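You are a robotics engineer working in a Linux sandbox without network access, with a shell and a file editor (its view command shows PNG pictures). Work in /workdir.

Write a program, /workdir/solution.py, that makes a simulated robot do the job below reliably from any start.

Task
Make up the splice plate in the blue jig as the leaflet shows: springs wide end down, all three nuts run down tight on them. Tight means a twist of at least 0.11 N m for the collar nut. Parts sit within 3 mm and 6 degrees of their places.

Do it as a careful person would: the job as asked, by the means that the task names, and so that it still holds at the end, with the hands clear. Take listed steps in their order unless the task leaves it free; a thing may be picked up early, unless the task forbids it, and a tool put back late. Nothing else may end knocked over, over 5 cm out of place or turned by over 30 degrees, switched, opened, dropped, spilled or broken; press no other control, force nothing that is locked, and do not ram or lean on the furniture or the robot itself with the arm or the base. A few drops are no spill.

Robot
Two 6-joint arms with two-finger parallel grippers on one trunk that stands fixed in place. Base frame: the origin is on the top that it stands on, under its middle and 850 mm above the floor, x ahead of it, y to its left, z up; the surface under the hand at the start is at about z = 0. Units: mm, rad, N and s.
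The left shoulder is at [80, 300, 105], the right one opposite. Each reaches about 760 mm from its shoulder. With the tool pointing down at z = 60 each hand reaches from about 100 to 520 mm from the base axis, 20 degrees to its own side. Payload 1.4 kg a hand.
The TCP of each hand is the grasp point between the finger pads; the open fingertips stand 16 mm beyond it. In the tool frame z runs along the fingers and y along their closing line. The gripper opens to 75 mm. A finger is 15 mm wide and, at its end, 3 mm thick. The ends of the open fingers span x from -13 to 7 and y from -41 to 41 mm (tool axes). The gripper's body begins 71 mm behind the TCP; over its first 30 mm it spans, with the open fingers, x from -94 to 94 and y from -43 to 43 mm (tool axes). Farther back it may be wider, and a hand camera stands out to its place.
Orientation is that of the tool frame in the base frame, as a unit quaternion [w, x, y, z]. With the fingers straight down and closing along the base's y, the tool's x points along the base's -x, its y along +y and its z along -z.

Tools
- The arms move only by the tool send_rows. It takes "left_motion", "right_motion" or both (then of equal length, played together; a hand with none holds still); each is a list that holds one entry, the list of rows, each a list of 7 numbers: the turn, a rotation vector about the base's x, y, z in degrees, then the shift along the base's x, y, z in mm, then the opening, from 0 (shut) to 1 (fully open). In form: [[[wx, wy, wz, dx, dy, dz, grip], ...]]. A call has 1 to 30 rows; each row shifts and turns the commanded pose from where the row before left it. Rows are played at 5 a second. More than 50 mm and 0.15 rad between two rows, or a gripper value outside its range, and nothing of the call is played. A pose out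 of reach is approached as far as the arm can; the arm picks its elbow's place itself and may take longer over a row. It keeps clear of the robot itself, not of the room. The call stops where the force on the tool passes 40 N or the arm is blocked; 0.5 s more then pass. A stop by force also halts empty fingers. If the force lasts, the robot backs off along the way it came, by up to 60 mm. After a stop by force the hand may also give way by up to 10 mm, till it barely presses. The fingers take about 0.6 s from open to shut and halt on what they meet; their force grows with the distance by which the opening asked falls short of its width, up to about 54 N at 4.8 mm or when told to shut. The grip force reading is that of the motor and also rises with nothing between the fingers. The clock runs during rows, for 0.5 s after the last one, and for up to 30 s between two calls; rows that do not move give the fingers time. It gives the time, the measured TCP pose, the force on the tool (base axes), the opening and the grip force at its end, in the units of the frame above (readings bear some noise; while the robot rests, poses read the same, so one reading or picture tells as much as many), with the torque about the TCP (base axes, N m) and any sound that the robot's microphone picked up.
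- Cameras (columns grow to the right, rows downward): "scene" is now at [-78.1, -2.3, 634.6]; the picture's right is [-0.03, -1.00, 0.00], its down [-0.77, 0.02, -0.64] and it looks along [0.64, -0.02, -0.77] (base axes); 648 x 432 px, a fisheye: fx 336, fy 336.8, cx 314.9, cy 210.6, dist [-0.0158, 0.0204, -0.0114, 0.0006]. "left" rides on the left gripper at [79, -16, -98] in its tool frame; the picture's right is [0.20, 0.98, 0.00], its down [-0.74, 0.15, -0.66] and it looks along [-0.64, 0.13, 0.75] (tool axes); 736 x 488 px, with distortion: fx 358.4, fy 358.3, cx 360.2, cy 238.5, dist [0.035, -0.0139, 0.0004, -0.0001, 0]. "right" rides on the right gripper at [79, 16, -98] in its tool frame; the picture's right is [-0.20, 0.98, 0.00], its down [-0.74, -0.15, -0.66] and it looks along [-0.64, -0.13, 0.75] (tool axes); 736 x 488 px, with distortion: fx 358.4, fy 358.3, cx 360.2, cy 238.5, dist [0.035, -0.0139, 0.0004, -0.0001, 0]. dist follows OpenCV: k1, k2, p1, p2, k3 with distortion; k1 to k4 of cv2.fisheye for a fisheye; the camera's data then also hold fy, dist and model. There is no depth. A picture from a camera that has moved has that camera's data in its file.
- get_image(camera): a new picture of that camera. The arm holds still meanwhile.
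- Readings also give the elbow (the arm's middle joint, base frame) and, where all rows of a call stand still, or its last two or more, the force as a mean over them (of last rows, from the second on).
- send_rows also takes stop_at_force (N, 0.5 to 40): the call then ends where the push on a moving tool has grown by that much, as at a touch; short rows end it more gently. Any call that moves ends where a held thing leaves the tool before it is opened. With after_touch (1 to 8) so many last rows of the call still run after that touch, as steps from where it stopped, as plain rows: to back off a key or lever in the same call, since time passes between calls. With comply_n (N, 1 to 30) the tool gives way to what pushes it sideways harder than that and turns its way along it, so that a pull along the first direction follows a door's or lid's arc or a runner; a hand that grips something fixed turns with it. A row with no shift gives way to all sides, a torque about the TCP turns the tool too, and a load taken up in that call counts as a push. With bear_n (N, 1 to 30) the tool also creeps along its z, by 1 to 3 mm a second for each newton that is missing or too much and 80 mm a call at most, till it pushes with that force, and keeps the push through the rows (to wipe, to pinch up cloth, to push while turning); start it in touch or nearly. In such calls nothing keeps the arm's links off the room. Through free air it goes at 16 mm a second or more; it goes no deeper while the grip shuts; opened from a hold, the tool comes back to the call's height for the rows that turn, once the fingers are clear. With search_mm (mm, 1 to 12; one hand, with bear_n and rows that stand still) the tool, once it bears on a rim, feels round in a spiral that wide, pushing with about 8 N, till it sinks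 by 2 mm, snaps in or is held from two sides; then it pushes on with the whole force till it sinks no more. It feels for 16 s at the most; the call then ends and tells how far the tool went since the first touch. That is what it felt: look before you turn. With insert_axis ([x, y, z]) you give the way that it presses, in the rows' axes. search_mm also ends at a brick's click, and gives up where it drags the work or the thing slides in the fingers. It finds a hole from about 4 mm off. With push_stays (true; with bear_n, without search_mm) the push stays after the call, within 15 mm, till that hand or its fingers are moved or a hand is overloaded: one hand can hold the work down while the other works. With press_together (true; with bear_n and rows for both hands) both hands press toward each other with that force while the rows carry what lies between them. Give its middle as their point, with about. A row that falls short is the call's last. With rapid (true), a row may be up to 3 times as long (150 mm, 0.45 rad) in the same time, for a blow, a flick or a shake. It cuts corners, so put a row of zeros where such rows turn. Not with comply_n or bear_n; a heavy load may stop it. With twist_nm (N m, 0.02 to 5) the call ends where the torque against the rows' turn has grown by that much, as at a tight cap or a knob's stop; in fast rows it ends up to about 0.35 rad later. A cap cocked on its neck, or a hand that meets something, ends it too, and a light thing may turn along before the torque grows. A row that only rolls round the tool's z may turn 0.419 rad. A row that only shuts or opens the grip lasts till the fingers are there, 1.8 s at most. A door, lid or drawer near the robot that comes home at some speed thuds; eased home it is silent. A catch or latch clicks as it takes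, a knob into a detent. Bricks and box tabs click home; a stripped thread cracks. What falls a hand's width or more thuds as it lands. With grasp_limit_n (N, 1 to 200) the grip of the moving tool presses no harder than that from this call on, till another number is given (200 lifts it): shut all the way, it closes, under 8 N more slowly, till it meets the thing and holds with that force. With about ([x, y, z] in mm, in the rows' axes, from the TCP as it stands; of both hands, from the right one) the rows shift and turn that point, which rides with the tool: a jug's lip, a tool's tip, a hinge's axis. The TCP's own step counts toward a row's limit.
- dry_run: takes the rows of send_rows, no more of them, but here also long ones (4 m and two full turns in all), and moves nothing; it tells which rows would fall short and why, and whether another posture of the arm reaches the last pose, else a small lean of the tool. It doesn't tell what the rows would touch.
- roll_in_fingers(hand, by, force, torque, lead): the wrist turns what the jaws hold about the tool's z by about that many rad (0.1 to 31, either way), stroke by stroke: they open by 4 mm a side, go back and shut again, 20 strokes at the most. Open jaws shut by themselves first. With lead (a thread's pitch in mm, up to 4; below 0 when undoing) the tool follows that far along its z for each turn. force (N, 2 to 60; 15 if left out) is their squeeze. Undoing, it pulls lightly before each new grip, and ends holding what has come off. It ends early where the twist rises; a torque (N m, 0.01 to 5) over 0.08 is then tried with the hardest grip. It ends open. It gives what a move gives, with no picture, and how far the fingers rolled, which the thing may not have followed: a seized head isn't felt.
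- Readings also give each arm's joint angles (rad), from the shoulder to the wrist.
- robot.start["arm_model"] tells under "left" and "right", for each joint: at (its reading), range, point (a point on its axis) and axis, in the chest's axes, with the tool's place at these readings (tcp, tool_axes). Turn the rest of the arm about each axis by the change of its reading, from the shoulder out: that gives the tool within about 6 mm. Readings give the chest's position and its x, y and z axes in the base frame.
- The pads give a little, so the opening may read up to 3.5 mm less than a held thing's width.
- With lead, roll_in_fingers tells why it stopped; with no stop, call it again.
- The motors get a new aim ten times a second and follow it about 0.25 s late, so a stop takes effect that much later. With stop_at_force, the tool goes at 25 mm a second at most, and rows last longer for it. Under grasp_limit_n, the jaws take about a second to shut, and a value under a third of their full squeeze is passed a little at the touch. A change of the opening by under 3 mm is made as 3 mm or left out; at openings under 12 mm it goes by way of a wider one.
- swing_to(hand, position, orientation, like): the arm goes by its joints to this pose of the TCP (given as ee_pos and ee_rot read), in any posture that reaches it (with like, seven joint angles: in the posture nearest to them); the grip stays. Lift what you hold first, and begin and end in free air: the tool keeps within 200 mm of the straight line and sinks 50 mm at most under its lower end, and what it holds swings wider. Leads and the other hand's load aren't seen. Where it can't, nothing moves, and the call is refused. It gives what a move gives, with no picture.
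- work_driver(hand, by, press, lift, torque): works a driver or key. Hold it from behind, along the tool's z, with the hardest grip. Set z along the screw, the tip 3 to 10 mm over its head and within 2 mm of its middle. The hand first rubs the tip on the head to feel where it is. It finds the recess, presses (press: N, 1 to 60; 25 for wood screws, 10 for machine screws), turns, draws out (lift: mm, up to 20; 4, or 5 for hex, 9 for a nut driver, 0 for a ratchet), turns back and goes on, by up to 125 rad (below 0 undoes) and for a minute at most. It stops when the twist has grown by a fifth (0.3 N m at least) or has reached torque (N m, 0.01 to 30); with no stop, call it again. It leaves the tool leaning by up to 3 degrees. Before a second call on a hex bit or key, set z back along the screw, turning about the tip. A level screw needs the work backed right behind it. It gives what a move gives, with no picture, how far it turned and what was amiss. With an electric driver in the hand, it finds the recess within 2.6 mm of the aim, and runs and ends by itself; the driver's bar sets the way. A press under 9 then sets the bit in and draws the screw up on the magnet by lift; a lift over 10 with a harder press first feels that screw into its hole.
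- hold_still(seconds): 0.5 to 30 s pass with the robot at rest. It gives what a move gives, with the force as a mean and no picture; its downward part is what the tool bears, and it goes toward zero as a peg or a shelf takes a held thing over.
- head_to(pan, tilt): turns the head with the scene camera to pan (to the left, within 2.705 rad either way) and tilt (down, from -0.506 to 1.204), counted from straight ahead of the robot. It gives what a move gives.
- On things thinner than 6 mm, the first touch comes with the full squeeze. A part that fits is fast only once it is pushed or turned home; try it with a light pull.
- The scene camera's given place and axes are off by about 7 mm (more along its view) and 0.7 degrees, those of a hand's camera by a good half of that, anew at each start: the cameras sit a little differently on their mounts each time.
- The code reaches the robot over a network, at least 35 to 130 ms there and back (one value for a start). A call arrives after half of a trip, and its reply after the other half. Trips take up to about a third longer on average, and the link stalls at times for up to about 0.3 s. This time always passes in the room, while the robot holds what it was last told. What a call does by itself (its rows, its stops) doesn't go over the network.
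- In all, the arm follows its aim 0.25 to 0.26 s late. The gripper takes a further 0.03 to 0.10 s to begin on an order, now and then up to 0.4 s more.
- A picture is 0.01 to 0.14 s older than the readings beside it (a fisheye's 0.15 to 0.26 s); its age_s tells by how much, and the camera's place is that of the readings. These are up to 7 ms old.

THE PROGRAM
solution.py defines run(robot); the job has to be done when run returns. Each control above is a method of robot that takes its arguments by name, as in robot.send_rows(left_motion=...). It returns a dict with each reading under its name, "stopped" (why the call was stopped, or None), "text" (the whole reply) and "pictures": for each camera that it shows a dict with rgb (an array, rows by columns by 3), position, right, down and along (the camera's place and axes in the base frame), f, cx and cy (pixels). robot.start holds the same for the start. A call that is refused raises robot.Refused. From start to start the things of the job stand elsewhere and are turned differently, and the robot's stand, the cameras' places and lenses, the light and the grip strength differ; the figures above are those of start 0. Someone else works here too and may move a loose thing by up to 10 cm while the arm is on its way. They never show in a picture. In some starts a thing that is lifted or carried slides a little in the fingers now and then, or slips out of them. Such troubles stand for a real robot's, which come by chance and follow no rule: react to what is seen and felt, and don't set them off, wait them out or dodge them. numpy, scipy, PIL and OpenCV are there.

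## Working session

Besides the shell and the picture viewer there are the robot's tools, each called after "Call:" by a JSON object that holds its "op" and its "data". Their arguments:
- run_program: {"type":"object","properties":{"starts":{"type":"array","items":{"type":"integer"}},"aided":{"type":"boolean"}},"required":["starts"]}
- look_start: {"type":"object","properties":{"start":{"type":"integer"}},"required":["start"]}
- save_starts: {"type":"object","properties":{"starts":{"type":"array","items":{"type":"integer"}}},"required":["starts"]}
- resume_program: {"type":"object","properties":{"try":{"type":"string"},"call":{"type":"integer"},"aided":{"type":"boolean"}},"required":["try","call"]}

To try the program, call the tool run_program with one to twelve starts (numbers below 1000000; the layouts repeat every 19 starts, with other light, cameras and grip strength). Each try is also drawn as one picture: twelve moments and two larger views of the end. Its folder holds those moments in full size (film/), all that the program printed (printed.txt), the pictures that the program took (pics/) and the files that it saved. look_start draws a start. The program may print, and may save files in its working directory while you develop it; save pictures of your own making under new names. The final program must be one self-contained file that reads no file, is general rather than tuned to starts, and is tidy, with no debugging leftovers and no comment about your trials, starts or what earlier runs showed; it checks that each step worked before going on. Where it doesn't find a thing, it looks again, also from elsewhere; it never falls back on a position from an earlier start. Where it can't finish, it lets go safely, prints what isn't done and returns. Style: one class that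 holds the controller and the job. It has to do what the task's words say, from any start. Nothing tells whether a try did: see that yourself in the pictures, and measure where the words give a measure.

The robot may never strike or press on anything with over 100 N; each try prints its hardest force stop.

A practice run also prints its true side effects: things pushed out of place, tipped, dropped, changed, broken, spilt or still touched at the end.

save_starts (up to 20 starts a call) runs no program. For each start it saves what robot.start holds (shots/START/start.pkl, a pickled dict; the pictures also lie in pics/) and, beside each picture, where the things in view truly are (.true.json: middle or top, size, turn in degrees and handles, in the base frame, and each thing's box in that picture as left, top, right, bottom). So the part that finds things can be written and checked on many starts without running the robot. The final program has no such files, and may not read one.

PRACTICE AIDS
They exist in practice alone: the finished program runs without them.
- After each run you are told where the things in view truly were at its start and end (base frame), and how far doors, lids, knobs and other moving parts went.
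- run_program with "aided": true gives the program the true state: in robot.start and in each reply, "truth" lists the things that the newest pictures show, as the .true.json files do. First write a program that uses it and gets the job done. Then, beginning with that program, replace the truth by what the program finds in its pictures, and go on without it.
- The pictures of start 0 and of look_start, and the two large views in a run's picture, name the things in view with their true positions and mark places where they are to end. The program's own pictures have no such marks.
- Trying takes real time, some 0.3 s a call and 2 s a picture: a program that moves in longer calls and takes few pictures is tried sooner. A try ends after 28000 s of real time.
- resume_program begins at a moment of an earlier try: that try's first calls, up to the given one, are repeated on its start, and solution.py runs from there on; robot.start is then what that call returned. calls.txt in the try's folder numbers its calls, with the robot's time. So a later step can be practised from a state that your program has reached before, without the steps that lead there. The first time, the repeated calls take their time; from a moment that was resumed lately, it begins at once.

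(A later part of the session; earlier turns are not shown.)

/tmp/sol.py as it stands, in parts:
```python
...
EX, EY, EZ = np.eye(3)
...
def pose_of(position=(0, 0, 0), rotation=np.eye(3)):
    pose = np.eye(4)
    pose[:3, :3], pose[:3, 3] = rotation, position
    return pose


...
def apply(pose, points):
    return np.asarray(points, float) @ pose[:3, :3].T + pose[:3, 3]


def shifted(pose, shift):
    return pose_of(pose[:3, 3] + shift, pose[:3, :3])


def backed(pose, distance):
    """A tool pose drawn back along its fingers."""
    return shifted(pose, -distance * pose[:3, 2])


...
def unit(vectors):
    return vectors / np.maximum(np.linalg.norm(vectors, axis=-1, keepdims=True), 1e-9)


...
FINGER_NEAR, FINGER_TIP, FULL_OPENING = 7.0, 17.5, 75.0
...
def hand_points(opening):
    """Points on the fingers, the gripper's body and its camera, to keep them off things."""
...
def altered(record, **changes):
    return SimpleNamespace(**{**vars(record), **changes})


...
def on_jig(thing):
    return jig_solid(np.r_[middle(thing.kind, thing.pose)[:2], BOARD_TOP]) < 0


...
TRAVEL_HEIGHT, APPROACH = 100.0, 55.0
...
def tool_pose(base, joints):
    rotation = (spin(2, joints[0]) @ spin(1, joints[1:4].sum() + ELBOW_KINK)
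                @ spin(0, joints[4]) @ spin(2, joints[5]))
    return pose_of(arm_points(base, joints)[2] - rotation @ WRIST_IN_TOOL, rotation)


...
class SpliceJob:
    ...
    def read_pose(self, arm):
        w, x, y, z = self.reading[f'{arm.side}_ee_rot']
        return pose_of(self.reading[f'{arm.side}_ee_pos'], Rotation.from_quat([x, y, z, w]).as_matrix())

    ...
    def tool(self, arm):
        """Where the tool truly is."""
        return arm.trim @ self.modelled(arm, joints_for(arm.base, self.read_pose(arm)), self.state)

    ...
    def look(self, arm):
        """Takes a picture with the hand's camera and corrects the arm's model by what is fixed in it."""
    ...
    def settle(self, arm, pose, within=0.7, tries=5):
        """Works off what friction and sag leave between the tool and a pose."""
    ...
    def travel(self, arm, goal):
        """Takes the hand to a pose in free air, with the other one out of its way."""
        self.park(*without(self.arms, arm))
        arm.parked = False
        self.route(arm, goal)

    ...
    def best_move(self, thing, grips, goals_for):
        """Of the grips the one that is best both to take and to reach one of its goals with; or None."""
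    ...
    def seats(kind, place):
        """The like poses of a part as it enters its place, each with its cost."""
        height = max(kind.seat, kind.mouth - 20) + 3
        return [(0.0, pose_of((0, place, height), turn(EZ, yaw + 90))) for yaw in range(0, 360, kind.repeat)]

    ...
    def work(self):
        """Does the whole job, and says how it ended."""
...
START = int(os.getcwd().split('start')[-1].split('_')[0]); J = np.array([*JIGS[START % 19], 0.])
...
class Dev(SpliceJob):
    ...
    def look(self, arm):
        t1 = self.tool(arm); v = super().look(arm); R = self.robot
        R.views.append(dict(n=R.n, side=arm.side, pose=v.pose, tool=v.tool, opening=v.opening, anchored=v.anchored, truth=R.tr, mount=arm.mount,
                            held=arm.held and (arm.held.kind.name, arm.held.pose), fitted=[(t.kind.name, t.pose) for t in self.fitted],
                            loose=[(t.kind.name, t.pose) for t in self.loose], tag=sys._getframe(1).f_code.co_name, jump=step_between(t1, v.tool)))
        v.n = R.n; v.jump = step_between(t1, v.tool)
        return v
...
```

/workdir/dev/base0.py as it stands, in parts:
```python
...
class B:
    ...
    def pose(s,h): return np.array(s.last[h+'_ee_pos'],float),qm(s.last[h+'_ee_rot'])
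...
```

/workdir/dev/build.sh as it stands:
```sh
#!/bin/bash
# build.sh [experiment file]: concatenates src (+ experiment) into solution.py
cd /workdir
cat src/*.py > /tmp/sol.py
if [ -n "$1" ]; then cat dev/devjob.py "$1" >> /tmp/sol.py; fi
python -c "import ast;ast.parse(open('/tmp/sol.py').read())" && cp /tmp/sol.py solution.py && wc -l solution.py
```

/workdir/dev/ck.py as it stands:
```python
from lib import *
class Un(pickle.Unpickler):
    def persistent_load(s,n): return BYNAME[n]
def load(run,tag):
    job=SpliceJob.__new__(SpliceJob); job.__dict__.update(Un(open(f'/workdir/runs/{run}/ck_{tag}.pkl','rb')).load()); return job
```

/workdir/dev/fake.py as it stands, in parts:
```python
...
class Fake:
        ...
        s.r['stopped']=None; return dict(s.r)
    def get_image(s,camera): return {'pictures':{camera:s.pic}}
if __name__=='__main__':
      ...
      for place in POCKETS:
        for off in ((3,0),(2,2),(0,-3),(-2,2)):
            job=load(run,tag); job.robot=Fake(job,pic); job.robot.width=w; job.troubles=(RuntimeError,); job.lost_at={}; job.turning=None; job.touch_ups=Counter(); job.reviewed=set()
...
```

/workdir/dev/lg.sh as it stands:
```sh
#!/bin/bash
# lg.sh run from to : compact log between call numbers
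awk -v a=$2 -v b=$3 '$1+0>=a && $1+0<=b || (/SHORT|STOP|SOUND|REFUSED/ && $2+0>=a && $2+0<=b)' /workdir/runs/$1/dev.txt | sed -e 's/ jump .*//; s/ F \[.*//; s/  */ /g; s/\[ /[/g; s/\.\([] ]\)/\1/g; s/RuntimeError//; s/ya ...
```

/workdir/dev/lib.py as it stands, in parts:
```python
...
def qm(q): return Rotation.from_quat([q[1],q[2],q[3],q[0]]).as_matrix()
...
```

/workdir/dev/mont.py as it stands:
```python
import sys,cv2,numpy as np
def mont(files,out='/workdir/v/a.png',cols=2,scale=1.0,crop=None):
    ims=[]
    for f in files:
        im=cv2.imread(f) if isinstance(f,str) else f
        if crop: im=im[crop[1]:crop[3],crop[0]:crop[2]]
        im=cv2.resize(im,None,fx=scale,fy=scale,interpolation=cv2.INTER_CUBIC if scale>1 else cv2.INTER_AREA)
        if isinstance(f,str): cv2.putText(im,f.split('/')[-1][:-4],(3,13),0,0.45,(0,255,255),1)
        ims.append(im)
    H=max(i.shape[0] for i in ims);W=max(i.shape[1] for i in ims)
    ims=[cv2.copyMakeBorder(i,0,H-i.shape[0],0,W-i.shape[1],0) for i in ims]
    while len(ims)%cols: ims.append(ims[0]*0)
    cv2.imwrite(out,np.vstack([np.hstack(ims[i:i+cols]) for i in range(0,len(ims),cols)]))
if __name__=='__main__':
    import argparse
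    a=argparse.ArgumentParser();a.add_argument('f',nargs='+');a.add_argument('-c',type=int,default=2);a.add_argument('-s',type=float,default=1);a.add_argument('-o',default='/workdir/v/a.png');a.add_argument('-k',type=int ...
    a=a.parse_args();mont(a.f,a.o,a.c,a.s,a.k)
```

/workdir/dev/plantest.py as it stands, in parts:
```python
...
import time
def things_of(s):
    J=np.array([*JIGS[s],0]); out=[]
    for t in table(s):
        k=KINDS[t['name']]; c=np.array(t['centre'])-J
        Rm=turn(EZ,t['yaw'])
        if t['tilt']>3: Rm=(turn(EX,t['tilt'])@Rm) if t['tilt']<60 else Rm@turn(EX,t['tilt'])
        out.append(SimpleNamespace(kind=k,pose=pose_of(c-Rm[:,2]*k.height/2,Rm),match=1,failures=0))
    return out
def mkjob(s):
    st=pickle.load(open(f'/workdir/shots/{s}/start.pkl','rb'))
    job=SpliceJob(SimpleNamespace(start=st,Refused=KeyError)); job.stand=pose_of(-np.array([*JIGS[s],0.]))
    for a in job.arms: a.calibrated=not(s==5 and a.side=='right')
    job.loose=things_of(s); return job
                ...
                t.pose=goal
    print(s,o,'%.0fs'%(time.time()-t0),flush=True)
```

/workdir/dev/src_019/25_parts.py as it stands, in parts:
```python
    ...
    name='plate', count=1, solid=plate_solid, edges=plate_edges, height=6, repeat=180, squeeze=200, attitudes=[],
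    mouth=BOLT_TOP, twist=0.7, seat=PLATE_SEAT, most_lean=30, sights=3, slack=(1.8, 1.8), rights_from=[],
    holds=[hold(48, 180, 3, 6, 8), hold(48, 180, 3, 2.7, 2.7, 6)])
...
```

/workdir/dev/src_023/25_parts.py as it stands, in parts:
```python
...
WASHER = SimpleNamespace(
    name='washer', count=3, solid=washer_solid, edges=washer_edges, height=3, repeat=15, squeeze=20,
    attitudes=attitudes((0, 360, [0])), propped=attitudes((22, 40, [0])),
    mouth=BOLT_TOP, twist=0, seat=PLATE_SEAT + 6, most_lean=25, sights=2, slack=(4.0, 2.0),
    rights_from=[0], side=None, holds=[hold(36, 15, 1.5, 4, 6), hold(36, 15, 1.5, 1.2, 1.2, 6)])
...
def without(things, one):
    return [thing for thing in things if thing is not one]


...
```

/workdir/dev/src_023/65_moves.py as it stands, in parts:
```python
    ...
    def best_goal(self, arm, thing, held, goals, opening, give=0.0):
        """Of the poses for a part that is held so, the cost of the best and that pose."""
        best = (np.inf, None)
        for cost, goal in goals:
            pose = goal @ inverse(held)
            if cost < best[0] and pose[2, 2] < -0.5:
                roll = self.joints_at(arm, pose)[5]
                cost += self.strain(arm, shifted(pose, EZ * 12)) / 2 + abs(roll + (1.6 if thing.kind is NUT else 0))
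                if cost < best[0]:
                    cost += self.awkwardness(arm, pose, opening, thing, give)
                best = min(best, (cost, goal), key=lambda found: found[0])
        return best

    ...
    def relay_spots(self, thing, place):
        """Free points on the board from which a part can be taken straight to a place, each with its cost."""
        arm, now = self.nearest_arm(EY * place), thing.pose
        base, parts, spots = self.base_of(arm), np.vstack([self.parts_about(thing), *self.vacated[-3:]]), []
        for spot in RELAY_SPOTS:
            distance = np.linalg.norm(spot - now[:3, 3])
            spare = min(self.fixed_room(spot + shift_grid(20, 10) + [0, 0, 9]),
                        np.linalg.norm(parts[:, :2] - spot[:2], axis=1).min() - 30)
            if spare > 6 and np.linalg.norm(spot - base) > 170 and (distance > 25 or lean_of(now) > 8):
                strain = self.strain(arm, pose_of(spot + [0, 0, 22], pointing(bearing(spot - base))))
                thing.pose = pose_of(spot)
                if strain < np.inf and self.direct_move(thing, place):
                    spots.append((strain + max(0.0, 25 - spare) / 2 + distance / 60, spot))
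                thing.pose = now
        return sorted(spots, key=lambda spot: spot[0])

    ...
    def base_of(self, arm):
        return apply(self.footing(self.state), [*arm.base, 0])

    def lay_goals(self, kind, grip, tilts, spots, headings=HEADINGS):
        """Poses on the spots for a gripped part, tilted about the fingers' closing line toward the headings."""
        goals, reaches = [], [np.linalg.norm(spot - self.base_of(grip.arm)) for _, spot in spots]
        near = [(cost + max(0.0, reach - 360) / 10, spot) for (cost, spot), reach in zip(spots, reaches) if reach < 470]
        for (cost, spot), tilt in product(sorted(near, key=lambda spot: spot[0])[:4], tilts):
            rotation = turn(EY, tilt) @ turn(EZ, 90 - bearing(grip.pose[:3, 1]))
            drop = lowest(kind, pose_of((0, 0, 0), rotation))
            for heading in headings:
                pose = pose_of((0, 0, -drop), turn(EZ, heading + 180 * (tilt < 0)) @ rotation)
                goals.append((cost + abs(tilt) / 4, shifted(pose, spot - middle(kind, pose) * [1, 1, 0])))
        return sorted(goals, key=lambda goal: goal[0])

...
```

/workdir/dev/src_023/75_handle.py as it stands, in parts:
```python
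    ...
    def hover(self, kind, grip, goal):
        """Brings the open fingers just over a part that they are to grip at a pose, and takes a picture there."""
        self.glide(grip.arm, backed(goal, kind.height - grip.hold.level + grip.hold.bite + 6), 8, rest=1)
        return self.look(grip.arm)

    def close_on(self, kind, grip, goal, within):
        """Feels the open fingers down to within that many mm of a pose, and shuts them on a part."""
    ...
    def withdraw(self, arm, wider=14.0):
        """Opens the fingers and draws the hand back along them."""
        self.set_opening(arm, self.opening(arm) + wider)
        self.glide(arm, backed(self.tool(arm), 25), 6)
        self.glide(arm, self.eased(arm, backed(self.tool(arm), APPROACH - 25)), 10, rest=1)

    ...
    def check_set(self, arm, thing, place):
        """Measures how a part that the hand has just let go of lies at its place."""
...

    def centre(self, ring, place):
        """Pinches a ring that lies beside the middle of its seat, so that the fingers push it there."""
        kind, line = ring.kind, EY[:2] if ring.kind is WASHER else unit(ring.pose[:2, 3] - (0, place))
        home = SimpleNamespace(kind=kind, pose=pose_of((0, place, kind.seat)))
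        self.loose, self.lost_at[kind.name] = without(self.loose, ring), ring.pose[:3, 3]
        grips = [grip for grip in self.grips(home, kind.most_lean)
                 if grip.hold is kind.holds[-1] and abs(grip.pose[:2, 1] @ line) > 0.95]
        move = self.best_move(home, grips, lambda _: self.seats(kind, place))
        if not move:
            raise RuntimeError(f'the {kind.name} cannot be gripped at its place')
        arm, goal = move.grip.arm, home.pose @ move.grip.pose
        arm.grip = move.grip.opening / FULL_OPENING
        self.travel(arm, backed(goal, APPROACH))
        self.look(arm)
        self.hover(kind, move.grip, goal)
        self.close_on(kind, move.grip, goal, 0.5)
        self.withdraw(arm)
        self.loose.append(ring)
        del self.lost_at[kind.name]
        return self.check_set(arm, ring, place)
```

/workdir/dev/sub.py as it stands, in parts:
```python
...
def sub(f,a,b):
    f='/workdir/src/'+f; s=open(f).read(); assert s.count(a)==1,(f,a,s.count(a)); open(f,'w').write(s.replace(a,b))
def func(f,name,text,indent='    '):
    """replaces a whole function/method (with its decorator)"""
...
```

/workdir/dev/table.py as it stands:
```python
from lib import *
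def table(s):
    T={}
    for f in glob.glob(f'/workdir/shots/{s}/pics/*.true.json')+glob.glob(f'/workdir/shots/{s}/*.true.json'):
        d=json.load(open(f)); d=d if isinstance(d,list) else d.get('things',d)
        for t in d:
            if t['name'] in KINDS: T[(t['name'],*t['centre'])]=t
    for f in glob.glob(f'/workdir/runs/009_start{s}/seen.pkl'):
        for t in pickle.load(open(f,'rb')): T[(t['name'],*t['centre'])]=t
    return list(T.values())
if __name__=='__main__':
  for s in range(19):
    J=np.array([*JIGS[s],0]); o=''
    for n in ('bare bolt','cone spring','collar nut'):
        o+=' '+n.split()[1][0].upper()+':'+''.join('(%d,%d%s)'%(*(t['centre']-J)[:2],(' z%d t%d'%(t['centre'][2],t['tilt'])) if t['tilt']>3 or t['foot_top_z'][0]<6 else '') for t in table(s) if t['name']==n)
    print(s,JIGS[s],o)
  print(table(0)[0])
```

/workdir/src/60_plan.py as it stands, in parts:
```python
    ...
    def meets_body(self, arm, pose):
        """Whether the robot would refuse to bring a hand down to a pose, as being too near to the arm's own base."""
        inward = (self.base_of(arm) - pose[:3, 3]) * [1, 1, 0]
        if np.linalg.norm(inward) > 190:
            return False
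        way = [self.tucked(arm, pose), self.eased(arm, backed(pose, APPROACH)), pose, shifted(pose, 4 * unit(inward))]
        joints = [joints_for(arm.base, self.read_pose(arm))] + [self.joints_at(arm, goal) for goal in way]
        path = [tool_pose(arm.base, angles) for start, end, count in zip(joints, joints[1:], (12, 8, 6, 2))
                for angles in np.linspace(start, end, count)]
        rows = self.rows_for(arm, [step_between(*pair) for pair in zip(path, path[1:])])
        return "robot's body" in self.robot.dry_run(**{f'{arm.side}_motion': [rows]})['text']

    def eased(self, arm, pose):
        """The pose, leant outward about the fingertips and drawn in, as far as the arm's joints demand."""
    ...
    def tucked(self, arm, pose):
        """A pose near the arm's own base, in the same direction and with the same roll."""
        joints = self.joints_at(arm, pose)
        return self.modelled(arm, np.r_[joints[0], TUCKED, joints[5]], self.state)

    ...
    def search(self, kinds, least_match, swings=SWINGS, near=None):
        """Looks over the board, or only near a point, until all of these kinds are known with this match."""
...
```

```bash
cd /workdir/dev; python - <<'E'
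from sub import *
func('75_handle.py','centre','''
    def centre(self, ring, place):
        """Pinches a ring that lies beside the middle of its seat, so that the fingers push it there.

        A washer can only be pinched along the plate; across the plate it is slid in the fingers.
        """
        kind, offset = ring.kind, ring.pose[:2, 3] - (0, place)
        line, across = (EY[:2], offset[0]) if kind is WASHER else (unit(offset), 0.0)
        home = SimpleNamespace(kind=kind, pose=pose_of((across, place, kind.seat)))
        self.loose, self.lost_at[kind.name] = without(self.loose, ring), ring.pose[:3, 3]
        grips = [grip for grip in self.grips(home, kind.most_lean)
                 if grip.hold is kind.holds[-1] and abs(grip.pose[:2, 1] @ line) > 0.95]
        move = self.best_move(home, grips, lambda _: self.seats(kind, place))
        if not move:
            raise RuntimeError(f'the {kind.name} cannot be gripped at its place')
        arm, goal = move.grip.arm, home.pose @ move.grip.pose
        arm.grip = move.grip.opening / FULL_OPENING
        self.travel(arm, backed(goal, APPROACH))
        self.look(arm)
        self.hover(kind, move.grip, goal)
        self.close_on(kind, move.grip, goal, 0.5)
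        if abs(across) > 1:
            self.settle(arm, shifted(self.tool(arm), [-across, 0, 0.5]), 0.6, 4)
        self.withdraw(arm)
        self.loose.append(ring)
        del self.lost_at[kind.name]
        return self.check_set(arm, ring, place)
''')
sub('25_parts.py','slack=(4.0, 2.0)','slack=(1.8, 1.8)')
E
cd ..; f() { sed -e 's/ jump .*//; s/ F \[.*//; s/  */ /g; s/\[ /[/g; s/\.\([] ]\)/\1/g' | cut -c1-170; }; grep -n "TROUBLE\|SHORT" runs/023_start156/dev.txt | f | cut -c1-150; grep -h -A12 "PINCH washer" runs/023_start1*/dev.txt | grep "PINCH\|merged\|TROUBLE" | f
```

```text
43: 101 t231 TROUBLE RuntimeError('the bolt has not stayed at its place') ['attempt', 'bring', 'check_set']
106: SHORT 257 right hand out of reach, approached as far as the arm can: row 1 (row 1: the arm would meet the robot's body; short by 19.0 mm and 0.0 
107: SHORT 258 right hand out of reach, approached as far as the arm can: row 1 (row 1: the arm would meet the robot's body; short by 7.0 mm and 0.105
156: SHORT 310 right hand out of reach, approached as far as the arm can: row 1 (row 1: the arm would meet the robot's body; short by 1.0 mm and 0.07 
162: SHORT 315 right hand out of reach, approached as far as the arm can: row 1 (row 1: the arm would meet the robot's body; short by 4.0 mm and 0.105
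164: SHORT 317 right hand out of reach, approached as far as the arm can: row 1 (row 1: the arm would meet the robot's body; short by 4.0 mm and 0.07 
166: SHORT 319 right hand out of reach, approached as far as the arm can: row 1 (row 1: the arm would meet the robot's body; short by 8.0 mm and 0.14 
167: SHORT 320 right hand out of reach, approached as far as the arm can: row 1 (row 1: the arm would meet the robot's body; short by 8.0 mm and 0.14 
168: SHORT 321 right hand out of reach, approached as far as the arm can: row 1 (row 1: the arm would meet the robot's body; short by 7.0 mm and 0.0 r
171: 321 t538 TROUBLE RuntimeError('the fingers met something on their way to the bolt') ['attempt', 'bring', 'take', 'take', 'close_on']
172: SHORT 323 right hand out of reach, approached as far as the arm can: row 1 (row 1: the arm would meet the robot's body; short by 5.0 mm and 0.0 r
212: SHORT 398 right hand out of reach, approached as far as the arm can: row 30 (row 30: the arm would meet the robot's body; short by 5.0 mm and 0.1
214: SHORT 401 right hand out of reach, approached as far as the arm can: row 1 (row 1: the arm would meet the robot's body; short by 7.0 mm and 0.052
215: SHORT 402 right hand out of reach, approached as far as the arm can: row 1 (row 1: the arm would meet the robot's body; short by 5.0 mm and 0.0 r
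217: SHORT 403 right hand out of reach, approached as far as the arm can: row 1 (row 1: the arm would meet the robot's body; short by 8.0 mm and 0.052
219: SHORT 405 right hand out of reach, approached as far as the arm can: row 1 (row 1: the arm would meet the robot's body; short by 7.0 mm and 0.052
240: 426 t644 TROUBLE RuntimeError('the bolt is no longer where it was seen') ['attempt', 'bring', 'take', 'take', 'locate', 'locate']
375: 748 t1061 TROUBLE RuntimeError('the fingers closed badly on the washer') ['attempt', 'bring', 'take', 'take', 'close_on']
 465 t733 PINCH washer [1.8 2.5 44.5] lean 0.0 yaw 90 | true [1 3 44] tilt 0 yaw 35.0
 486 t756 merged 0.72 washer [1.9 -1 44.5] lean 0.1 yaw 90 | true [1 0 44] tilt 0 yaw 36.0
 584 t897 PINCH washer [1.9 -97.6 44.5] lean 0.1 yaw 90 | true [1 -98 44] tilt 0 yaw -44.0
 605 t920 merged 0.68 washer [1.1 -98.8 44.5] lean 0.1 yaw 90 | true [0 -99 44] tilt 0 yaw -45.0
```

```bash
cd /workdir; dev/lg.sh 023_start156 45 430 | grep -v "DRY\| note " | cut -c1-150 | head -130
```

```text
 45 t152 searched; missing []
 46 t159 ATTEMPT bolt 100.0 cpu 77
 46 t159 plan bolt 100.0 (left, lean, 0, lvl, 27, bite, 8, open, 30.5, give, 0.0, direct)
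 49 t164 locate 0.64 bolt [101.9 442.2 26.2] lean 0.5 yaw 51 | true [104 443 26] tilt 0 yaw -127
 51 t167 locate 0.67 bolt [102.4 442.4 25.3] lean 0.3 yaw 51 | true [104 443 26] tilt 0 yaw -127
 58 t172 adv 7 short 0.4 miss [-0.6 -0 0.3]
 59 t174 width 10.7
 62 t180 load 0.55 d [-2 0 3 0 2 -1] bolt [-0.2 102.1 91.5] lean 2.4 yaw 91 | true [-1 101 93] tilt 2 yaw -89
 68 t185 adv 6 short -1.0 miss [-0.4 1 -1 ]
 69 t185 load 0.54 d [-2 0 2 0 1 -1] bolt [0.7 102.6 65.5] lean 0.8 yaw 91 | true [-2 100 69] tilt 1 yaw -90
 76 t190 adv 7 short 1.5 miss [-1 -0.2 1.7]
 79 t192 adv 3 short 14.7 miss [-1.3 -0.3 15 ]
 81 t199 WRIGGLE 31.0 -> 30.6
 83 t200 adv 2 short 14.4 miss [-1 -0.5 14.7]
 85 t207 WRIGGLE 30.7 -> 30.0
 87 t208 adv 2 short 13.5 miss [-1.9 -0.4 13.7]
 94 t218 let go bolt [-1.2 99.5 56 ] lean 0.5 yaw 90 | true [59 101 25] tilt 107 yaw -73
 95 t218 seat 0.00 None
 97 t223 seat 0.00 None
 99 t228 seat 0.00 None
 101 t231 seat 0.00 None
 101 t231 merged 0.00 None
 101 t231 FORGET 1.00 bolt [-1.2 99.5 56 ] lean 0.5 yaw 90 | true [59 101 25] tilt 107 yaw -73
 101 t231 TROUBLE (the bolt has not stayed at its place) [attempt, bring, check_set]
 101 t231 ATTEMPT bolt 100.0 cpu 80
 103 t234 seat 0.00 None
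 105 t240 seat 0.00 None
 107 t243 seat 0.00 None
 107 t243 merged 0.00 None
 107 t243 search {} [bolt]
 134 t366 searched; missing []
 134 t366 plan bolt 100.0 (left, lean, 0, lvl, 27, bite, 8, open, 30.5, give, 0.0, direct)
 137 t382 locate 0.76 bolt [188.3 362 38.2] lean 1.8 yaw 33 | true [186 362 38] tilt 0 yaw 32
 139 t384 locate 0.76 bolt [188.3 362.8 36.7] lean 1.0 yaw 32 | true [186 362 38] tilt 0 yaw 32
 147 t390 adv 8 short -0.3 miss [-0.2 0.1 -0.3]
 148 t391 width 10.5
 151 t399 load 0.58 d [-1 -0 0 -0 -1 -0] bolt [-1.9 100 94.8] lean 0.9 yaw -89 | true [-1 100 94] tilt 0 yaw -89
 156 t403 adv 5 short 0.5 miss [0.3 -0.1 0.5]
 157 t403 load 0.49 d [-0 -0 0 0 0 -0] bolt [-0.1 99.7 69.5] lean 0.2 yaw -90 | true [1 100 68] tilt 1 yaw -90
 163 t408 adv 6 short 0.6 miss [-0.2 -0.7 0.6]
 166 t410 adv 3 short 10.5 miss [-0 0.4 10.5]
 169 t415 let go bolt [-0 100.3 52.5] lean 0.1 yaw -90 | true [0 100 52] tilt 0 yaw -90
 170 t415 seat 0.73 bolt [0.6 100.4 52 ] lean 0.4 yaw 89 | true [0 100 52] tilt 0 yaw -90
 170 t415 merged 0.73 bolt [0.6 100.4 52 ] lean 0.4 yaw 89 | true [0 100 52] tilt 0 yaw -90
 170 t415 FITTED bolt 100.0 [(bolt, [0, 100, 52], 0, -90)]
 171 t416 ATTEMPT bolt 0.0 cpu 171
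 171 t416 plan bolt 0.0 (left, lean, 0, lvl, 27, bite, 8, open, 30.5, give, 0.0, direct)
 173 t420 locate 0.63 bolt [221.9 269.3 38.3] lean 1.2 yaw 67 | true [222 270 38] tilt 0 yaw 66
 175 t422 locate 0.63 bolt [222.1 269 37.5] lean 0.4 yaw 65 | true [222 270 38] tilt 0 yaw 66
 183 t429 adv 8 short 0.3 miss [0.6 0.2 0.3]
 184 t430 width 10.5
 187 t437 load 0.46 d [-0 -0 1 -0 -0 0] bolt [0.8 3.4 94 ] lean 0.8 yaw 89 | true [1 4 93] tilt 1 yaw 90
 193 t442 adv 6 short 0.1 miss [-0.6 -1.4 0.1]
 194 t442 load 0.45 d [-0 -0 0 0 0 0] bolt [0.4 -0.8 68.9] lean 0.3 yaw 90 | true [1 0 68] tilt 1 yaw 92
 200 t446 adv 6 short -0.4 miss [0.2 -0.9 -0.4]
 203 t449 adv 3 short 10.8 miss [0.3 -0.9 11.1]
 210 t457 let go bolt [0.3 -0.6 53.2] lean 0.2 yaw 90 | true [0 0 52] tilt 0 yaw 91
 211 t457 seat 0.67 bolt [0.2 -0.1 52 ] lean 0.4 yaw 91 | true [0 0 52] tilt 0 yaw 91
 211 t457 merged 0.67 bolt [0.2 -0.1 52 ] lean 0.4 yaw 91 | true [0 0 52] tilt 0 yaw 91
 211 t457 FITTED bolt 0.0 [(bolt, [0, 0, 52], 0, 91)]
 212 t458 ATTEMPT bolt -100.0 cpu 172
 213 t458 plan bolt -100.0 (right, lean, 135, lvl, 41, bite, 6, open, 30.5, give, 0.0, relay)
 216 t470 locate 0.45 bolt [62.3 101.4 23.6] lean 103.8 yaw 109 | true [60 101 25] tilt 107 yaw -73
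 218 t473 locate 0.45 bolt [64.5 101.3 23.4] lean 105.3 yaw 108 | true [60 101 25] tilt 107 yaw -73
 223 t478 adv 5 short 0.6 miss [-0.5 -0.4 0.3]
 224 t480 width 10.4
 226 t481 load 0.12 d [0 0 0 0 0 0] bolt [65.2 102.3 48.6] lean 105.0 yaw 108 | true [62 102 49] tilt 106 yaw -71
 228 t486 load 0.45 d [-1 -0 0 -1 1 -1] bolt [-65.8 -211.3 63 ] lean 91.7 yaw -179 | true [-67 -213 54] tilt 92 yaw 0
 239 t494 adv 11 short 18.8 miss [1.8 2.3 21 ]
 243 t497 adv 4 short 19.0 miss [1.3 0.8 20.2]
 246 t500 adv 3 short 18.7 miss [0.7 2.4 19.6]
 249 t504 let go bolt [-65.1 -207.5 27.1] lean 89.5 yaw -179 | true [-67 -209 18] tilt 90 yaw 0
 250 t504 locate 1.00 bolt [-66.7 -213 27.9] lean 88.6 yaw -175 | true [-67 -209 18] tilt 90 yaw 0
 250 t504 ATTEMPT bolt -100.0 cpu 179
 256 t504 plan bolt -100.0 (left, lean, -40, lvl, 41, bite, 6, open, 30.5, give, 0.0, relay)
 SHORT 257 right hand out of reach, approached as far as the arm can: row 1 (row 1: the arm would meet the robots body; short by 19.0 mm and 0.0 rad)
 SHORT 258 right hand out of reach, approached as far as the arm can: row 1 (row 1: the arm would meet the robots body; short by 7.0 mm and 0.105 rad)
 261 t516 locate 0.45 bolt [-66.1 -214.1 18.5] lean 89.4 yaw 180 | true [-67 -209 18] tilt 90 yaw 0
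 307 t516 plan bolt -100.0 (right, lean, 90, lvl, 41, bite, 6, open, 22.5, give, 0.0, relay)
 SHORT 310 right hand out of reach, approached as far as the arm can: row 1 (row 1: the arm would meet the robots body; short by 1.0 mm and 0.07 rad)
 311 t529 locate 0.35 bolt [-63.8 -197.3 19.2] lean 87.6 yaw 179 | true [-67 -209 18] tilt 90 yaw 0
 314 t529 plan bolt -100.0 (right, lean, 60, lvl, 41, bite, 6, open, 30.5, give, 0.0, relay)
 SHORT 315 right hand out of reach, approached as far as the arm can: row 1 (row 1: the arm would meet the robots body; short by 4.0 mm and 0.105 rad)
 316 t533 locate 0.37 bolt [-64.8 -204.7 18.5] lean 89.2 yaw 179 | true [-67 -209 18] tilt 90 yaw 0
 SHORT 317 right hand out of reach, approached as far as the arm can: row 1 (row 1: the arm would meet the robots body; short by 4.0 mm and 0.07 rad)
 318 t534 locate 0.42 bolt [-64.9 -205.2 18.9] lean 88.8 yaw 179 | true [-67 -209 18] tilt 90 yaw 0
 SHORT 319 right hand out of reach, approached as far as the arm can: row 1 (row 1: the arm would meet the robots body; short by 8.0 mm and 0.14 rad)
 SHORT 320 right hand out of reach, approached as far as the arm can: row 1 (row 1: the arm would meet the robots body; short by 8.0 mm and 0.14 rad)
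 SHORT 321 right hand out of reach, approached as far as the arm can: row 1 (row 1: the arm would meet the robots body; short by 7.0 mm and 0.0 rad)
 321 t538 adv 3 short 10.7 miss [-5.3 -62.5 47.2]
 321 t538 width 30.4
 321 t538 TROUBLE (the fingers met something on their way to the bolt) [attempt, bring, take, take, close_on]
 SHORT 323 right hand out of reach, approached as far as the arm can: row 1 (row 1: the arm would meet the robots body; short by 5.0 mm and 0.0 rad)
 324 t541 ATTEMPT bolt -100.0 cpu 187
 325 t541 plan bolt -100.0 (right, lean, 60, lvl, 41, bite, 6, open, 30.5, give, 0.0, relay)
 327 t546 locate 0.43 bolt [-65 -209 18] lean 90.1 yaw 177 | true [-67 -209 18] tilt 90 yaw 0
 331 t546 plan bolt -100.0 (right, lean, 70, lvl, 27, bite, 8, open, 30.5, give, 0.0, relay)
 333 t551 locate 0.44 bolt [-64 -208.7 17.9] lean 92.7 yaw 175 | true [-67 -209 18] tilt 90 yaw 0
 335 t554 locate 0.45 bolt [-64.5 -208.8 18.4] lean 93.0 yaw 180 | true [-67 -209 18] tilt 90 yaw 0
 344 t561 adv 9 short 1.0 miss [0.2 -0.4 1.7]
 345 t562 width 10.5
 347 t564 load 0.52 d [-1 1 0 -1 -1 2] bolt [-62.1 -203.9 42.1] lean 91.1 yaw 177 | true [-63 -205 41] tilt 89 yaw -5
 349 t565 load 0.55 d [-0 0 -0 -1 1 1] bolt [-67.4 -209.4 58 ] lean 90.5 yaw 178 | true [-68 -211 56] tilt 88 yaw -3
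 361 t575 adv 12 short 13.2 miss [0.2 -0.5 14.1]
 364 t579 let go bolt [-65.8 -210.5 20.5] lean 90.2 yaw -180 | true [-66 -213 18] tilt 90 yaw 0
 365 t579 locate 1.00 bolt [-64.3 -213 20.5] lean 89.4 yaw 177 | true [-66 -213 18] tilt 90 yaw 0
 365 t579 ATTEMPT bolt -100.0 cpu 195
 366 t579 plan bolt -100.0 (right, lean, 60, lvl, 41, bite, 6, open, 30.5, give, 0.0, relay)
 368 t583 locate 1.00 bolt [-64.8 -213.2 18.5] lean 91.4 yaw 177 | true [-66 -213 18] tilt 90 yaw 0
 379 t583 plan bolt -100.0 (right, lean, 65, lvl, 27, bite, 8, open, 30.5, give, 0.0, relay)
 381 t590 locate 1.00 bolt [-64.9 -212.9 18.9] lean 92.0 yaw 178 | true [-66 -213 18] tilt 90 yaw 0
 383 t592 locate 1.00 bolt [-66.9 -212.6 18.2] lean 89.9 yaw 180 | true [-66 -213 18] tilt 90 yaw 0
 391 t599 adv 8 short 0.3 miss [0.1 -3.3 2.1]
 395 t604 width 10.9
 397 t605 load 0.54 d [-1 1 -0 -1 0 1] bolt [-61.6 -199.7 35 ] lean 87.0 yaw 178 | true [-62 -200 33] tilt 87 yaw -2
 SHORT 398 right hand out of reach, approached as far as the arm can: row 30 (row 30: the arm would meet the robots body; short by 5.0 mm and 0.105 ra
 400 t613 load 0.61 d [-0 -0 0 0 0 -0] bolt [-72.9 -213.3 59.8] lean 87.6 yaw 7 | true [-74 -211 52] tilt 87 yaw -174
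 SHORT 401 right hand out of reach, approached as far as the arm can: row 1 (row 1: the arm would meet the robots body; short by 7.0 mm and 0.052 rad)
 SHORT 402 right hand out of reach, approached as far as the arm can: row 1 (row 1: the arm would meet the robots body; short by 5.0 mm and 0.0 rad)
 402 t614 adv 2 short 52.0 miss [-5.4 -2.4 52.1]
 SHORT 403 right hand out of reach, approached as far as the arm can: row 1 (row 1: the arm would meet the robots body; short by 8.0 mm and 0.052 rad)
 404 t616 adv 2 short 52.1 miss [-4.2 -1.2 57.7]
 SHORT 405 right hand out of reach, approached as far as the arm can: row 1 (row 1: the arm would meet the robots body; short by 7.0 mm and 0.052 rad)
 406 t618 adv 2 short 57.9 miss [-4 -1.7 63.2]
 409 t622 let go bolt [-69.6 -212.1 69.2] lean 88.4 yaw 5 | true [-77 -208 18] tilt 90 yaw 178
 410 t622 locate 0.42 bolt [-74.3 -210.6 18 ] lean 90.2 yaw 2 | true [-77 -208 18] tilt 90 yaw 178
 410 t622 ATTEMPT bolt -100.0 cpu 205
 415 t622 plan bolt -100.0 (right, lean, -50, lvl, 41, bite, 6, open, 30.5, give, 0.0, relay)
 418 t634 locate 0.45 bolt [-75.8 -206.8 18.6] lean 91.6 yaw -2 | true [-77 -208 18] tilt 90 yaw 178
 422 t634 plan bolt -100.0 (right, lean, -120, lvl, 41, bite, 6, open, 30.5, give, 0.0, relay)
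```

```bash
cd /workdir/dev; python - <<'E'
from sub import *
sub('60_plan.py','''        inward = (self.base_of(arm) - pose[:3, 3]) * [1, 1, 0]
        if np.linalg.norm(inward) > 190:
            return False
        way = [self.tucked(arm, pose), self.eased(arm, backed(pose, APPROACH)), pose, shifted(pose, 4 * unit(inward))]
''','''        base = self.base_of(arm)
        if np.linalg.norm((apply(pose, hand_points(FULL_OPENING)) - base)[:, :2], axis=1).min() > 125:
            return False
        inward = 4 * unit((base - pose[:3, 3]) * [1, 1, 0])
        way = [self.tucked(arm, pose), self.eased(arm, backed(pose, APPROACH)), pose, shifted(pose, inward)]
''')
sub('65_moves.py','''                best = min(best, (cost, goal), key=lambda found: found[0])
''','''                if cost < best[0] and (on_jig(altered(thing, pose=goal)) or not self.meets_body(arm, pose)):
                    best = (cost, goal)
''')
sub('65_moves.py','''        near = [(cost + max(0.0, reach - 360) / 10, spot) for (cost, spot), reach in zip(spots, reaches) if reach < 470]
''','''        near = [(cost + max(0.0, reach - 360, 2 * (240 - reach)) / 10, spot)
                for (cost, spot), reach in zip(spots, reaches) if reach < 470]
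''')
sub('65_moves.py','''            distance = np.linalg.norm(spot - now[:3, 3])
''','''            distance, reach = np.linalg.norm([spot - now[:3, 3], spot - base], axis=1)
''')
sub('65_moves.py',"if spare > 6 and np.linalg.norm(spot - base) > 170 and","if spare > 6 and reach > 170 and")
sub('65_moves.py',"spots.append((strain + max(0.0, 25 - spare) / 2 + distance / 60, spot))","cramp = max(0.0, 25 - spare) / 2 + max(0.0, 240 - reach) / 10\n                    spots.append((strain + cramp + distance / 60, spot))")
E
python names.py 2>/dev/null || (cd ..; python dev/names.py); cat dry.py | head -3; OMP_NUM_THREADS=1 python - <<'E'
from dry import *
# how near do hand points come to the base axis at the first refused pose of the dry-run map?
d=[]
for side,path,g,o in D:
    m=re.search(r'\(row (\d+): the arm would meet the robot',o['text'])
    if m:
        P=tool_pose(np.zeros(2),path[int(m.group(1))]); d.append(np.linalg.norm(apply(P,hand_points(75))[:,:2],axis=1).min())
print(len(d),np.percentile(d,[50,90,99,100]))
from ck import *
job=load('023_start156','plate0'); L=pickle.load(open('/workdir/runs/023_start156/log.pkl','rb')); arm=job.arms[1]
for name,n,k,e,_ in L:
    if name=='send_rows' and "robot's body" in e['text']:
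        job.reading=e; print(n,round(np.linalg.norm((apply(job.read_pose(arm),hand_points(75))[:,:2]-arm.base),axis=1).min()),end='; ')
E
```

```text
undefined set()
unused {'__init__', '_eye', '_', '_view'}
self.? set()
attrs never read {None}
long []
from lib import *
import re
D=sum([pickle.load(open(f,'rb')) for f in sorted(glob.glob('/workdir/runs/021_start*/dry.pkl'))],[])
934 [ 60.95 123.04 250.8  320.36]
257 51; 258 50; 310 51; 315 50; 317 50; 319 50; 320 50; 321 50; 323 51; 398 60; 401 59; 402 59; 403 59; 405 60; 
```

```bash
cd /workdir/dev; OMP_NUM_THREADS=1 python - <<'E'
from dry import *
out=[]
for side,path,g,o in D:
    m=re.search(r'\(row (\d+): the arm would meet the robot',o['text'])
    if m:
        k=int(m.group(1)); P=tool_pose(np.zeros(2),path[k]); d=np.linalg.norm(apply(P,hand_points(75))[:,:2],axis=1).min()
        if d>110:
            P=tool_pose(np.array([60,300*(1-2*side)]),path[k]); H=apply(P,hand_points(75)); out.append((round(d),k,P[:3,3].round().tolist(),round(H[:,0].min()),round(H[:,2].min()),np.degrees(path[k]).round().tolist()))
print(len(out))
for o in sorted(out)[::6]: print(o)
E
```

```text
101
(113, 6, [75.0, -134.0, 93.0], -68, 76, [108.0, -3.0, 108.0, 78.0, 14.0, -39.0])
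(121, 30, [94.0, 117.0, 46.0], 32, 27, [-83.0, 14.0, 101.0, 72.0, -3.0, 4.0])
(130, 6, [15.0, -43.0, 84.0], -50, 65, [100.0, -6.0, 105.0, 53.0, 6.0, 21.0])
(151, 6, [56.0, 54.0, 74.0], -11, 56, [-91.0, 6.0, 96.0, 65.0, -0.0, 3.0])
(162, 6, [11.0, -29.0, 107.0], -76, 89, [101.0, -1.0, 95.0, 62.0, -8.0, -36.0])
(167, 6, [50.0, 3.0, 91.0], -29, 72, [93.0, -0.0, 98.0, 51.0, 7.0, 21.0])
(176, 6, [42.0, -2.0, 86.0], -38, 67, [94.0, 6.0, 92.0, 58.0, -4.0, -21.0])
(180, 6, [103.0, -65.0, 119.0], -77, 103, [108.0, 7.0, 98.0, 80.0, 29.0, -57.0])
(187, 17, [58.0, -45.0, 70.0], -35, 46, [77.0, 3.0, 102.0, 70.0, -6.0, 97.0])
(193, 6, [94.0, -45.0, 95.0], -70, 79, [108.0, 3.0, 104.0, 68.0, 27.0, -71.0])
(202, 10, [128.0, 44.0, 120.0], -25, 101, [-86.0, 1.0, 92.0, 80.0, -31.0, -105.0])
(214, 6, [65.0, -14.0, 77.0], 3, 59, [-89.0, 18.0, 81.0, 66.0, 0.0, 2.0])
(222, 6, [56.0, 6.0, 81.0], -85, 61, [-104.0, 29.0, 73.0, 83.0, -15.0, 30.0])
(233, 6, [64.0, 22.0, 95.0], -9, 76, [84.0, 4.0, 93.0, 56.0, -22.0, -59.0])
(240, 6, [45.0, 2.0, 89.0], -83, 71, [-107.0, 14.0, 87.0, 71.0, -13.0, 65.0])
(250, 6, [92.0, -9.0, 136.0], -36, 118, [-99.0, 13.0, 77.0, 80.0, -13.0, 72.0])
(257, 6, [44.0, -24.0, 73.0], -18, 54, [-86.0, 10.0, 92.0, 61.0, 27.0, 82.0])
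```

```bash
cd /workdir/dev; OMP_NUM_THREADS=1 python - <<'E'
from lib import *
for f in sorted(glob.glob('/workdir/runs/01[5678]_start*/log.pkl')+glob.glob('/workdir/runs/02[03]_start*/log.pkl')):
    out=[]
    for name,n,k,e,_ in pickle.load(open(f,'rb')):
        if name=='send_rows' and "would meet" in e['text']:
            side='left' if 'left_motion' in k else 'right'; P=pose_of(e[side+'_ee_pos'],qm(e[side+'_ee_rot'])); H=apply(P,hand_points(75))
            d=np.linalg.norm(H[:,:2]-[60,300 if side=='left' else -300],axis=1).min()
            if d>70: out.append((n,side[0],'body' if 'body' in e['text'] else 'arm',round(d),P[:3,3].round().astype(int).tolist(),re.search(r'short by [\d.]+',e['text']).group()[9:]) if (re:=__import__('re')) else 0)
    if out: print(f.split('/')[-2],len(out),out[:3])
E
```

```text
015_start65 1 [(58, 'r', 'arm', 347, [109, 189, 150], '11.0')]
016_start90 1 [(46, 'l', 'arm', 343, [103, -189, 149], '5.0')]
017_start90 1 [(46, 'l', 'arm', 344, [104, -190, 148], '5.0')]
018_start109 1 [(46, 'l', 'arm', 341, [97, -188, 153], '17.0')]
020_start145 3 [(46, 'l', 'arm', 371, [123, -227, 138], '4.0'), (48, 'l', 'arm', 376, [121, -232, 143], '9.0'), (61, 'r', 'arm', 329, [100, 171, 155], '26.0')]
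020_start147 1 [(54, 'l', 'arm', 339, [104, -186, 159], '12.0')]
020_start148 4 [(1038, 'l', 'arm', 309, [79, -160, 162], '21.0'), (1040, 'l', 'arm', 311, [79, -161, 163], '6.0'), (1044, 'l', 'body', 258, [73, -41, 170], '4.0')]
023_start164 1 [(67, 'r', 'arm', 418, [155, 266, 122], '10.0')]
023_start224 2 [(47, 'l', 'arm', 375, [132, -229, 128], '4.0'), (49, 'l', 'arm', 378, [132, -232, 130], '11.0')]
```

```bash
cd /workdir/dev; python - <<'E'
s=open('fake.py').read()
s=s.replace("    def get_image(s,camera)","    def dry_run(s,**k): return {'text':'every row is in reach'}\n    def get_image(s,camera)")
s=s.replace("for off in ((3,0),(2,2),(0,-3),(-2,2)):","for off in ((3,0),(-2,2)):")
open('fake.py','w').write(s)
s=open('plantest.py').read()
s=s.replace("SimpleNamespace(start=st,Refused=KeyError)","SimpleNamespace(start=st,Refused=KeyError,dry_run=lambda **k:(NDRY.append(1),{'text':'ok'})[1])").replace("def things_of","NDRY=[]\ndef things_of").replace("'%.0fs'%(time.time()-t0)","'%.0fs'%(time.time()-t0),len(NDRY)")
open('plantest.py','w').write(s)
E
export OMP_NUM_THREADS=1 OPENBLAS_NUM_THREADS=1; (timeout 500 python plantest.py 0 1 2 3 4 5 6 7 8 9 > /tmp/a.txt & timeout 500 python plantest.py 10 11 12 13 14 15 16 17 18 > /tmp/b.txt; wait); cat /tmp/a.txt /tmp/b.txt | sed 's/\[[-0-9 ]*\]//g' | cut -c1-220; timeout 200 python fake.py 2>&1 | cut -c1-170
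```

```text
0  | B l0 l0 l0 | P l0 | W l-10 r0 r0 | S l25 r0 r0 | N l0 r0>(-20,-180 t0)l0 r0>(-20,-180 t0)l0 2s 26
1  | B l-50>(190,330 t0)l0 l-35>(190,300 t0)l0 l0 | P l0 | W l-10 r0 r0 | S l0 r0 r-35>(-66,-180 t0)l0 | N l0 r0>(-20,-180 t0)l0 r0>(-20,-180 t0)l0 6s 73
2  | B l0 l35>(190,300 t0)l0 l0 | P l0 | W r0 r0 r0 | S l0 r0 r-45>(30,-182 t15)r0 | N l0 r0>(-66,-90 t0)l0 5s 101
3  | B l0 l0 | P l0 | W l-10 r0 r0 | S l25 r0 r0 | N r0>(-20,-180 t0)l0 r0>(-20,-180 t0)l0 r0>(-20,-180 t0)l0 3s 131
4  | B l0 l0 l0 | P l0 | W r-10 r0 r0 | S r-10 r0 r0 | N l0 r0>(-66,-120 t0)l0 r0 2s 153
5  | B l30>(30,-180 t0)l0 l50>(30,-180 t0)l0 l0 | P l25 | W l0 l0 l0 | S l0 l0 l0 | N l0 l0 l20>(-66,-390 t0)l0 3s 229
6  | B l0 l-35>(190,300 t0)l0 | P l0 | W l0 l-10 r0 | S l10 r-10 r0 | N l0 r0>(-20,-180 t0)l0 r10>(30,-180 t0)l0 5s 255
7  | B l0 l0 l45>(-66,30 t0)r0 | P l0 | W r20 r0 r0 | S r20 r0 r0 | N l0 r0>(-66,-150 t0)l0 r0 6s 277
8  | B l0 l0 l0 | P l0 | W l-5 r0 r0 | S l20 r0 r0 | N r0>(30,-180 t0)l0 r0>(30,-180 t0)l0 r10>(30,-180 t0)l0 4s 311
9  | B l0 l0 l0 | P l0 | W l0 r20 r0 | S l-15 r20 r0 | N l0 r0>(-20,-180 t0)l0 r-5>(-20,-180 t0)l0 3s 321
10  | B l0 l0 l0 | P l0 | W l-10 r0 r0 | S r40>(-20,-180 t0)l0 r0 r0 | N r0>(-20,-180 t0)l0 r10>(-20,-180 t0)l0 r-10>(-20,-180 t0)l0 6s 47
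11  | B l-70>(-1,-198 t90)l-45>(-20,-180 t0)l0 l0 l0 | P l0 | W l0 r20 r0 | S l-15 r20 r0 | N r20>(-20,-180 t0)l0 r0>(-20,-180 t0)l0 r145>(25,-175 t110)r-75>(-23,-177 t40)l0 11s 73
12  | B l0 l0 l0 | P l0 | W l-5 r0 r0 | S l25 r0 r0 | N r-10>(-20,-180 t0)l0 r0>(30,-180 t0)l0 r0>(30,-180 t0)l0 4s 107
13  | B l55>(190,360 t0)l0 l0 | P l0 | W r0 r0 r0 | S r0 r0 r0 | N r-15>(-66,-60 t0)l0 r0>(-66,-60 t0)l0 r0 4s 147
14  | B l0 l0 l0 | P l0 | W l0 l0 r0 | S l0 l0 r0 | N l0 r0>(-20,-180 t0)l0 r0>(-20,-180 t0)l0 3s 163
15  | B l0 l0 l0 | P l0 | W r-10 r0 r0 | S r-10 r0 r0 | N l0 r0>(-66,-120 t0)l0 3s 187
16  | B l0 l0 l-40>(190,300 t0)l0 | P l0 | W l0 r20 r0 | S l-25 r20 r-35>(-20,-180 t0)l0 | N l0 r0>(-20,-180 t0)l0 r0>(-20,-180 t0)l0 10s 209
17  | B l0 l0 | P l0 | W l-10 r0 r0 | S l0 r0 r0 | N r5>(-20,-180 t0)l0 r0>(-20,-180 t0)l0 r0>(-20,-180 t0)l0 4s 242
18  | B l-40>(-66,300 t0)l0 l0 l0 | P l0 | W l0 l0 r0 | S l10 l-10 r-40>(-64,-297 t15)l0 | N l0 r0>(-66,-210 t0)l0 r140>(25,-175 t110)r-75>(-62,-182 t40)l0 12s 273
spring 100.0 (3, 0) left lean 0 line [0.97 0.26] [  0.  100.   66.5] 49 -> the spring has not stayed at its place 15
spring 100.0 (-2, 2) left lean 0 line [-0.5   0.87] [  0.  100.   66.5] 49 -> the spring has not stayed at its place 15
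spring 0.0 (3, 0) left lean 0 line [ 0.97 -0.26] [ 0.   0.  66.5] 49 -> the spring has not stayed at its place 16
spring 0.0 (-2, 2) left lean 0 line [-0.71  0.71] [ 0.   0.  66.5] 49 -> the spring has not stayed at its place 16
spring -100.0 (3, 0) right lean 0 line [-0.97  0.26] [   0.  -100.    66.5] 49 -> the spring has not stayed at its place 15
spring -100.0 (-2, 2) right lean 0 line [-0.71  0.71] [   0.  -100.    66.5] 49 -> the spring has not stayed at its place 15
washer 100.0 (3, 0) left lean 0 line [0.26 0.97] [  3.  100.   60.8] 55 -> the washer has not stayed at its place 18
washer 100.0 (-2, 2) left lean 0 line [0.26 0.97] [ -2.  100.   60.8] 55 -> the washer has not stayed at its place 18
washer 0.0 (3, 0) left lean 0 line [0. 1.] [ 3.   0.  60.8] 55 -> the washer has not stayed at its place 18
washer 0.0 (-2, 2) left lean 0 line [0. 1.] [-2.   0.  60.8] 55 -> the washer has not stayed at its place 18
washer -100.0 (3, 0) left lean 0 line [-0.26  0.97] [   3.  -100.    60.8] 55 -> the washer has not stayed at its place 18
washer -100.0 (-2, 2) left lean 0 line [-0.26  0.97] [  -2.  -100.    60.8] 55 -> the washer has not stayed at its place 18
```

```bash
cd /workdir; cat > dev/e12.py <<'E'
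def main(R, job):
    if START % 2: WASHER.slack = (1.2, 1.8)
    job.work(); R.get_image(camera='scene')
E
python dev/names.py; dev/build.sh dev/e12.py; cp -r src dev/src_024
```

```text
undefined set()
unused {'_eye', '_view', '_', '__init__'}
self.? set()
attrs never read {None}
long []
2328 solution.py
```

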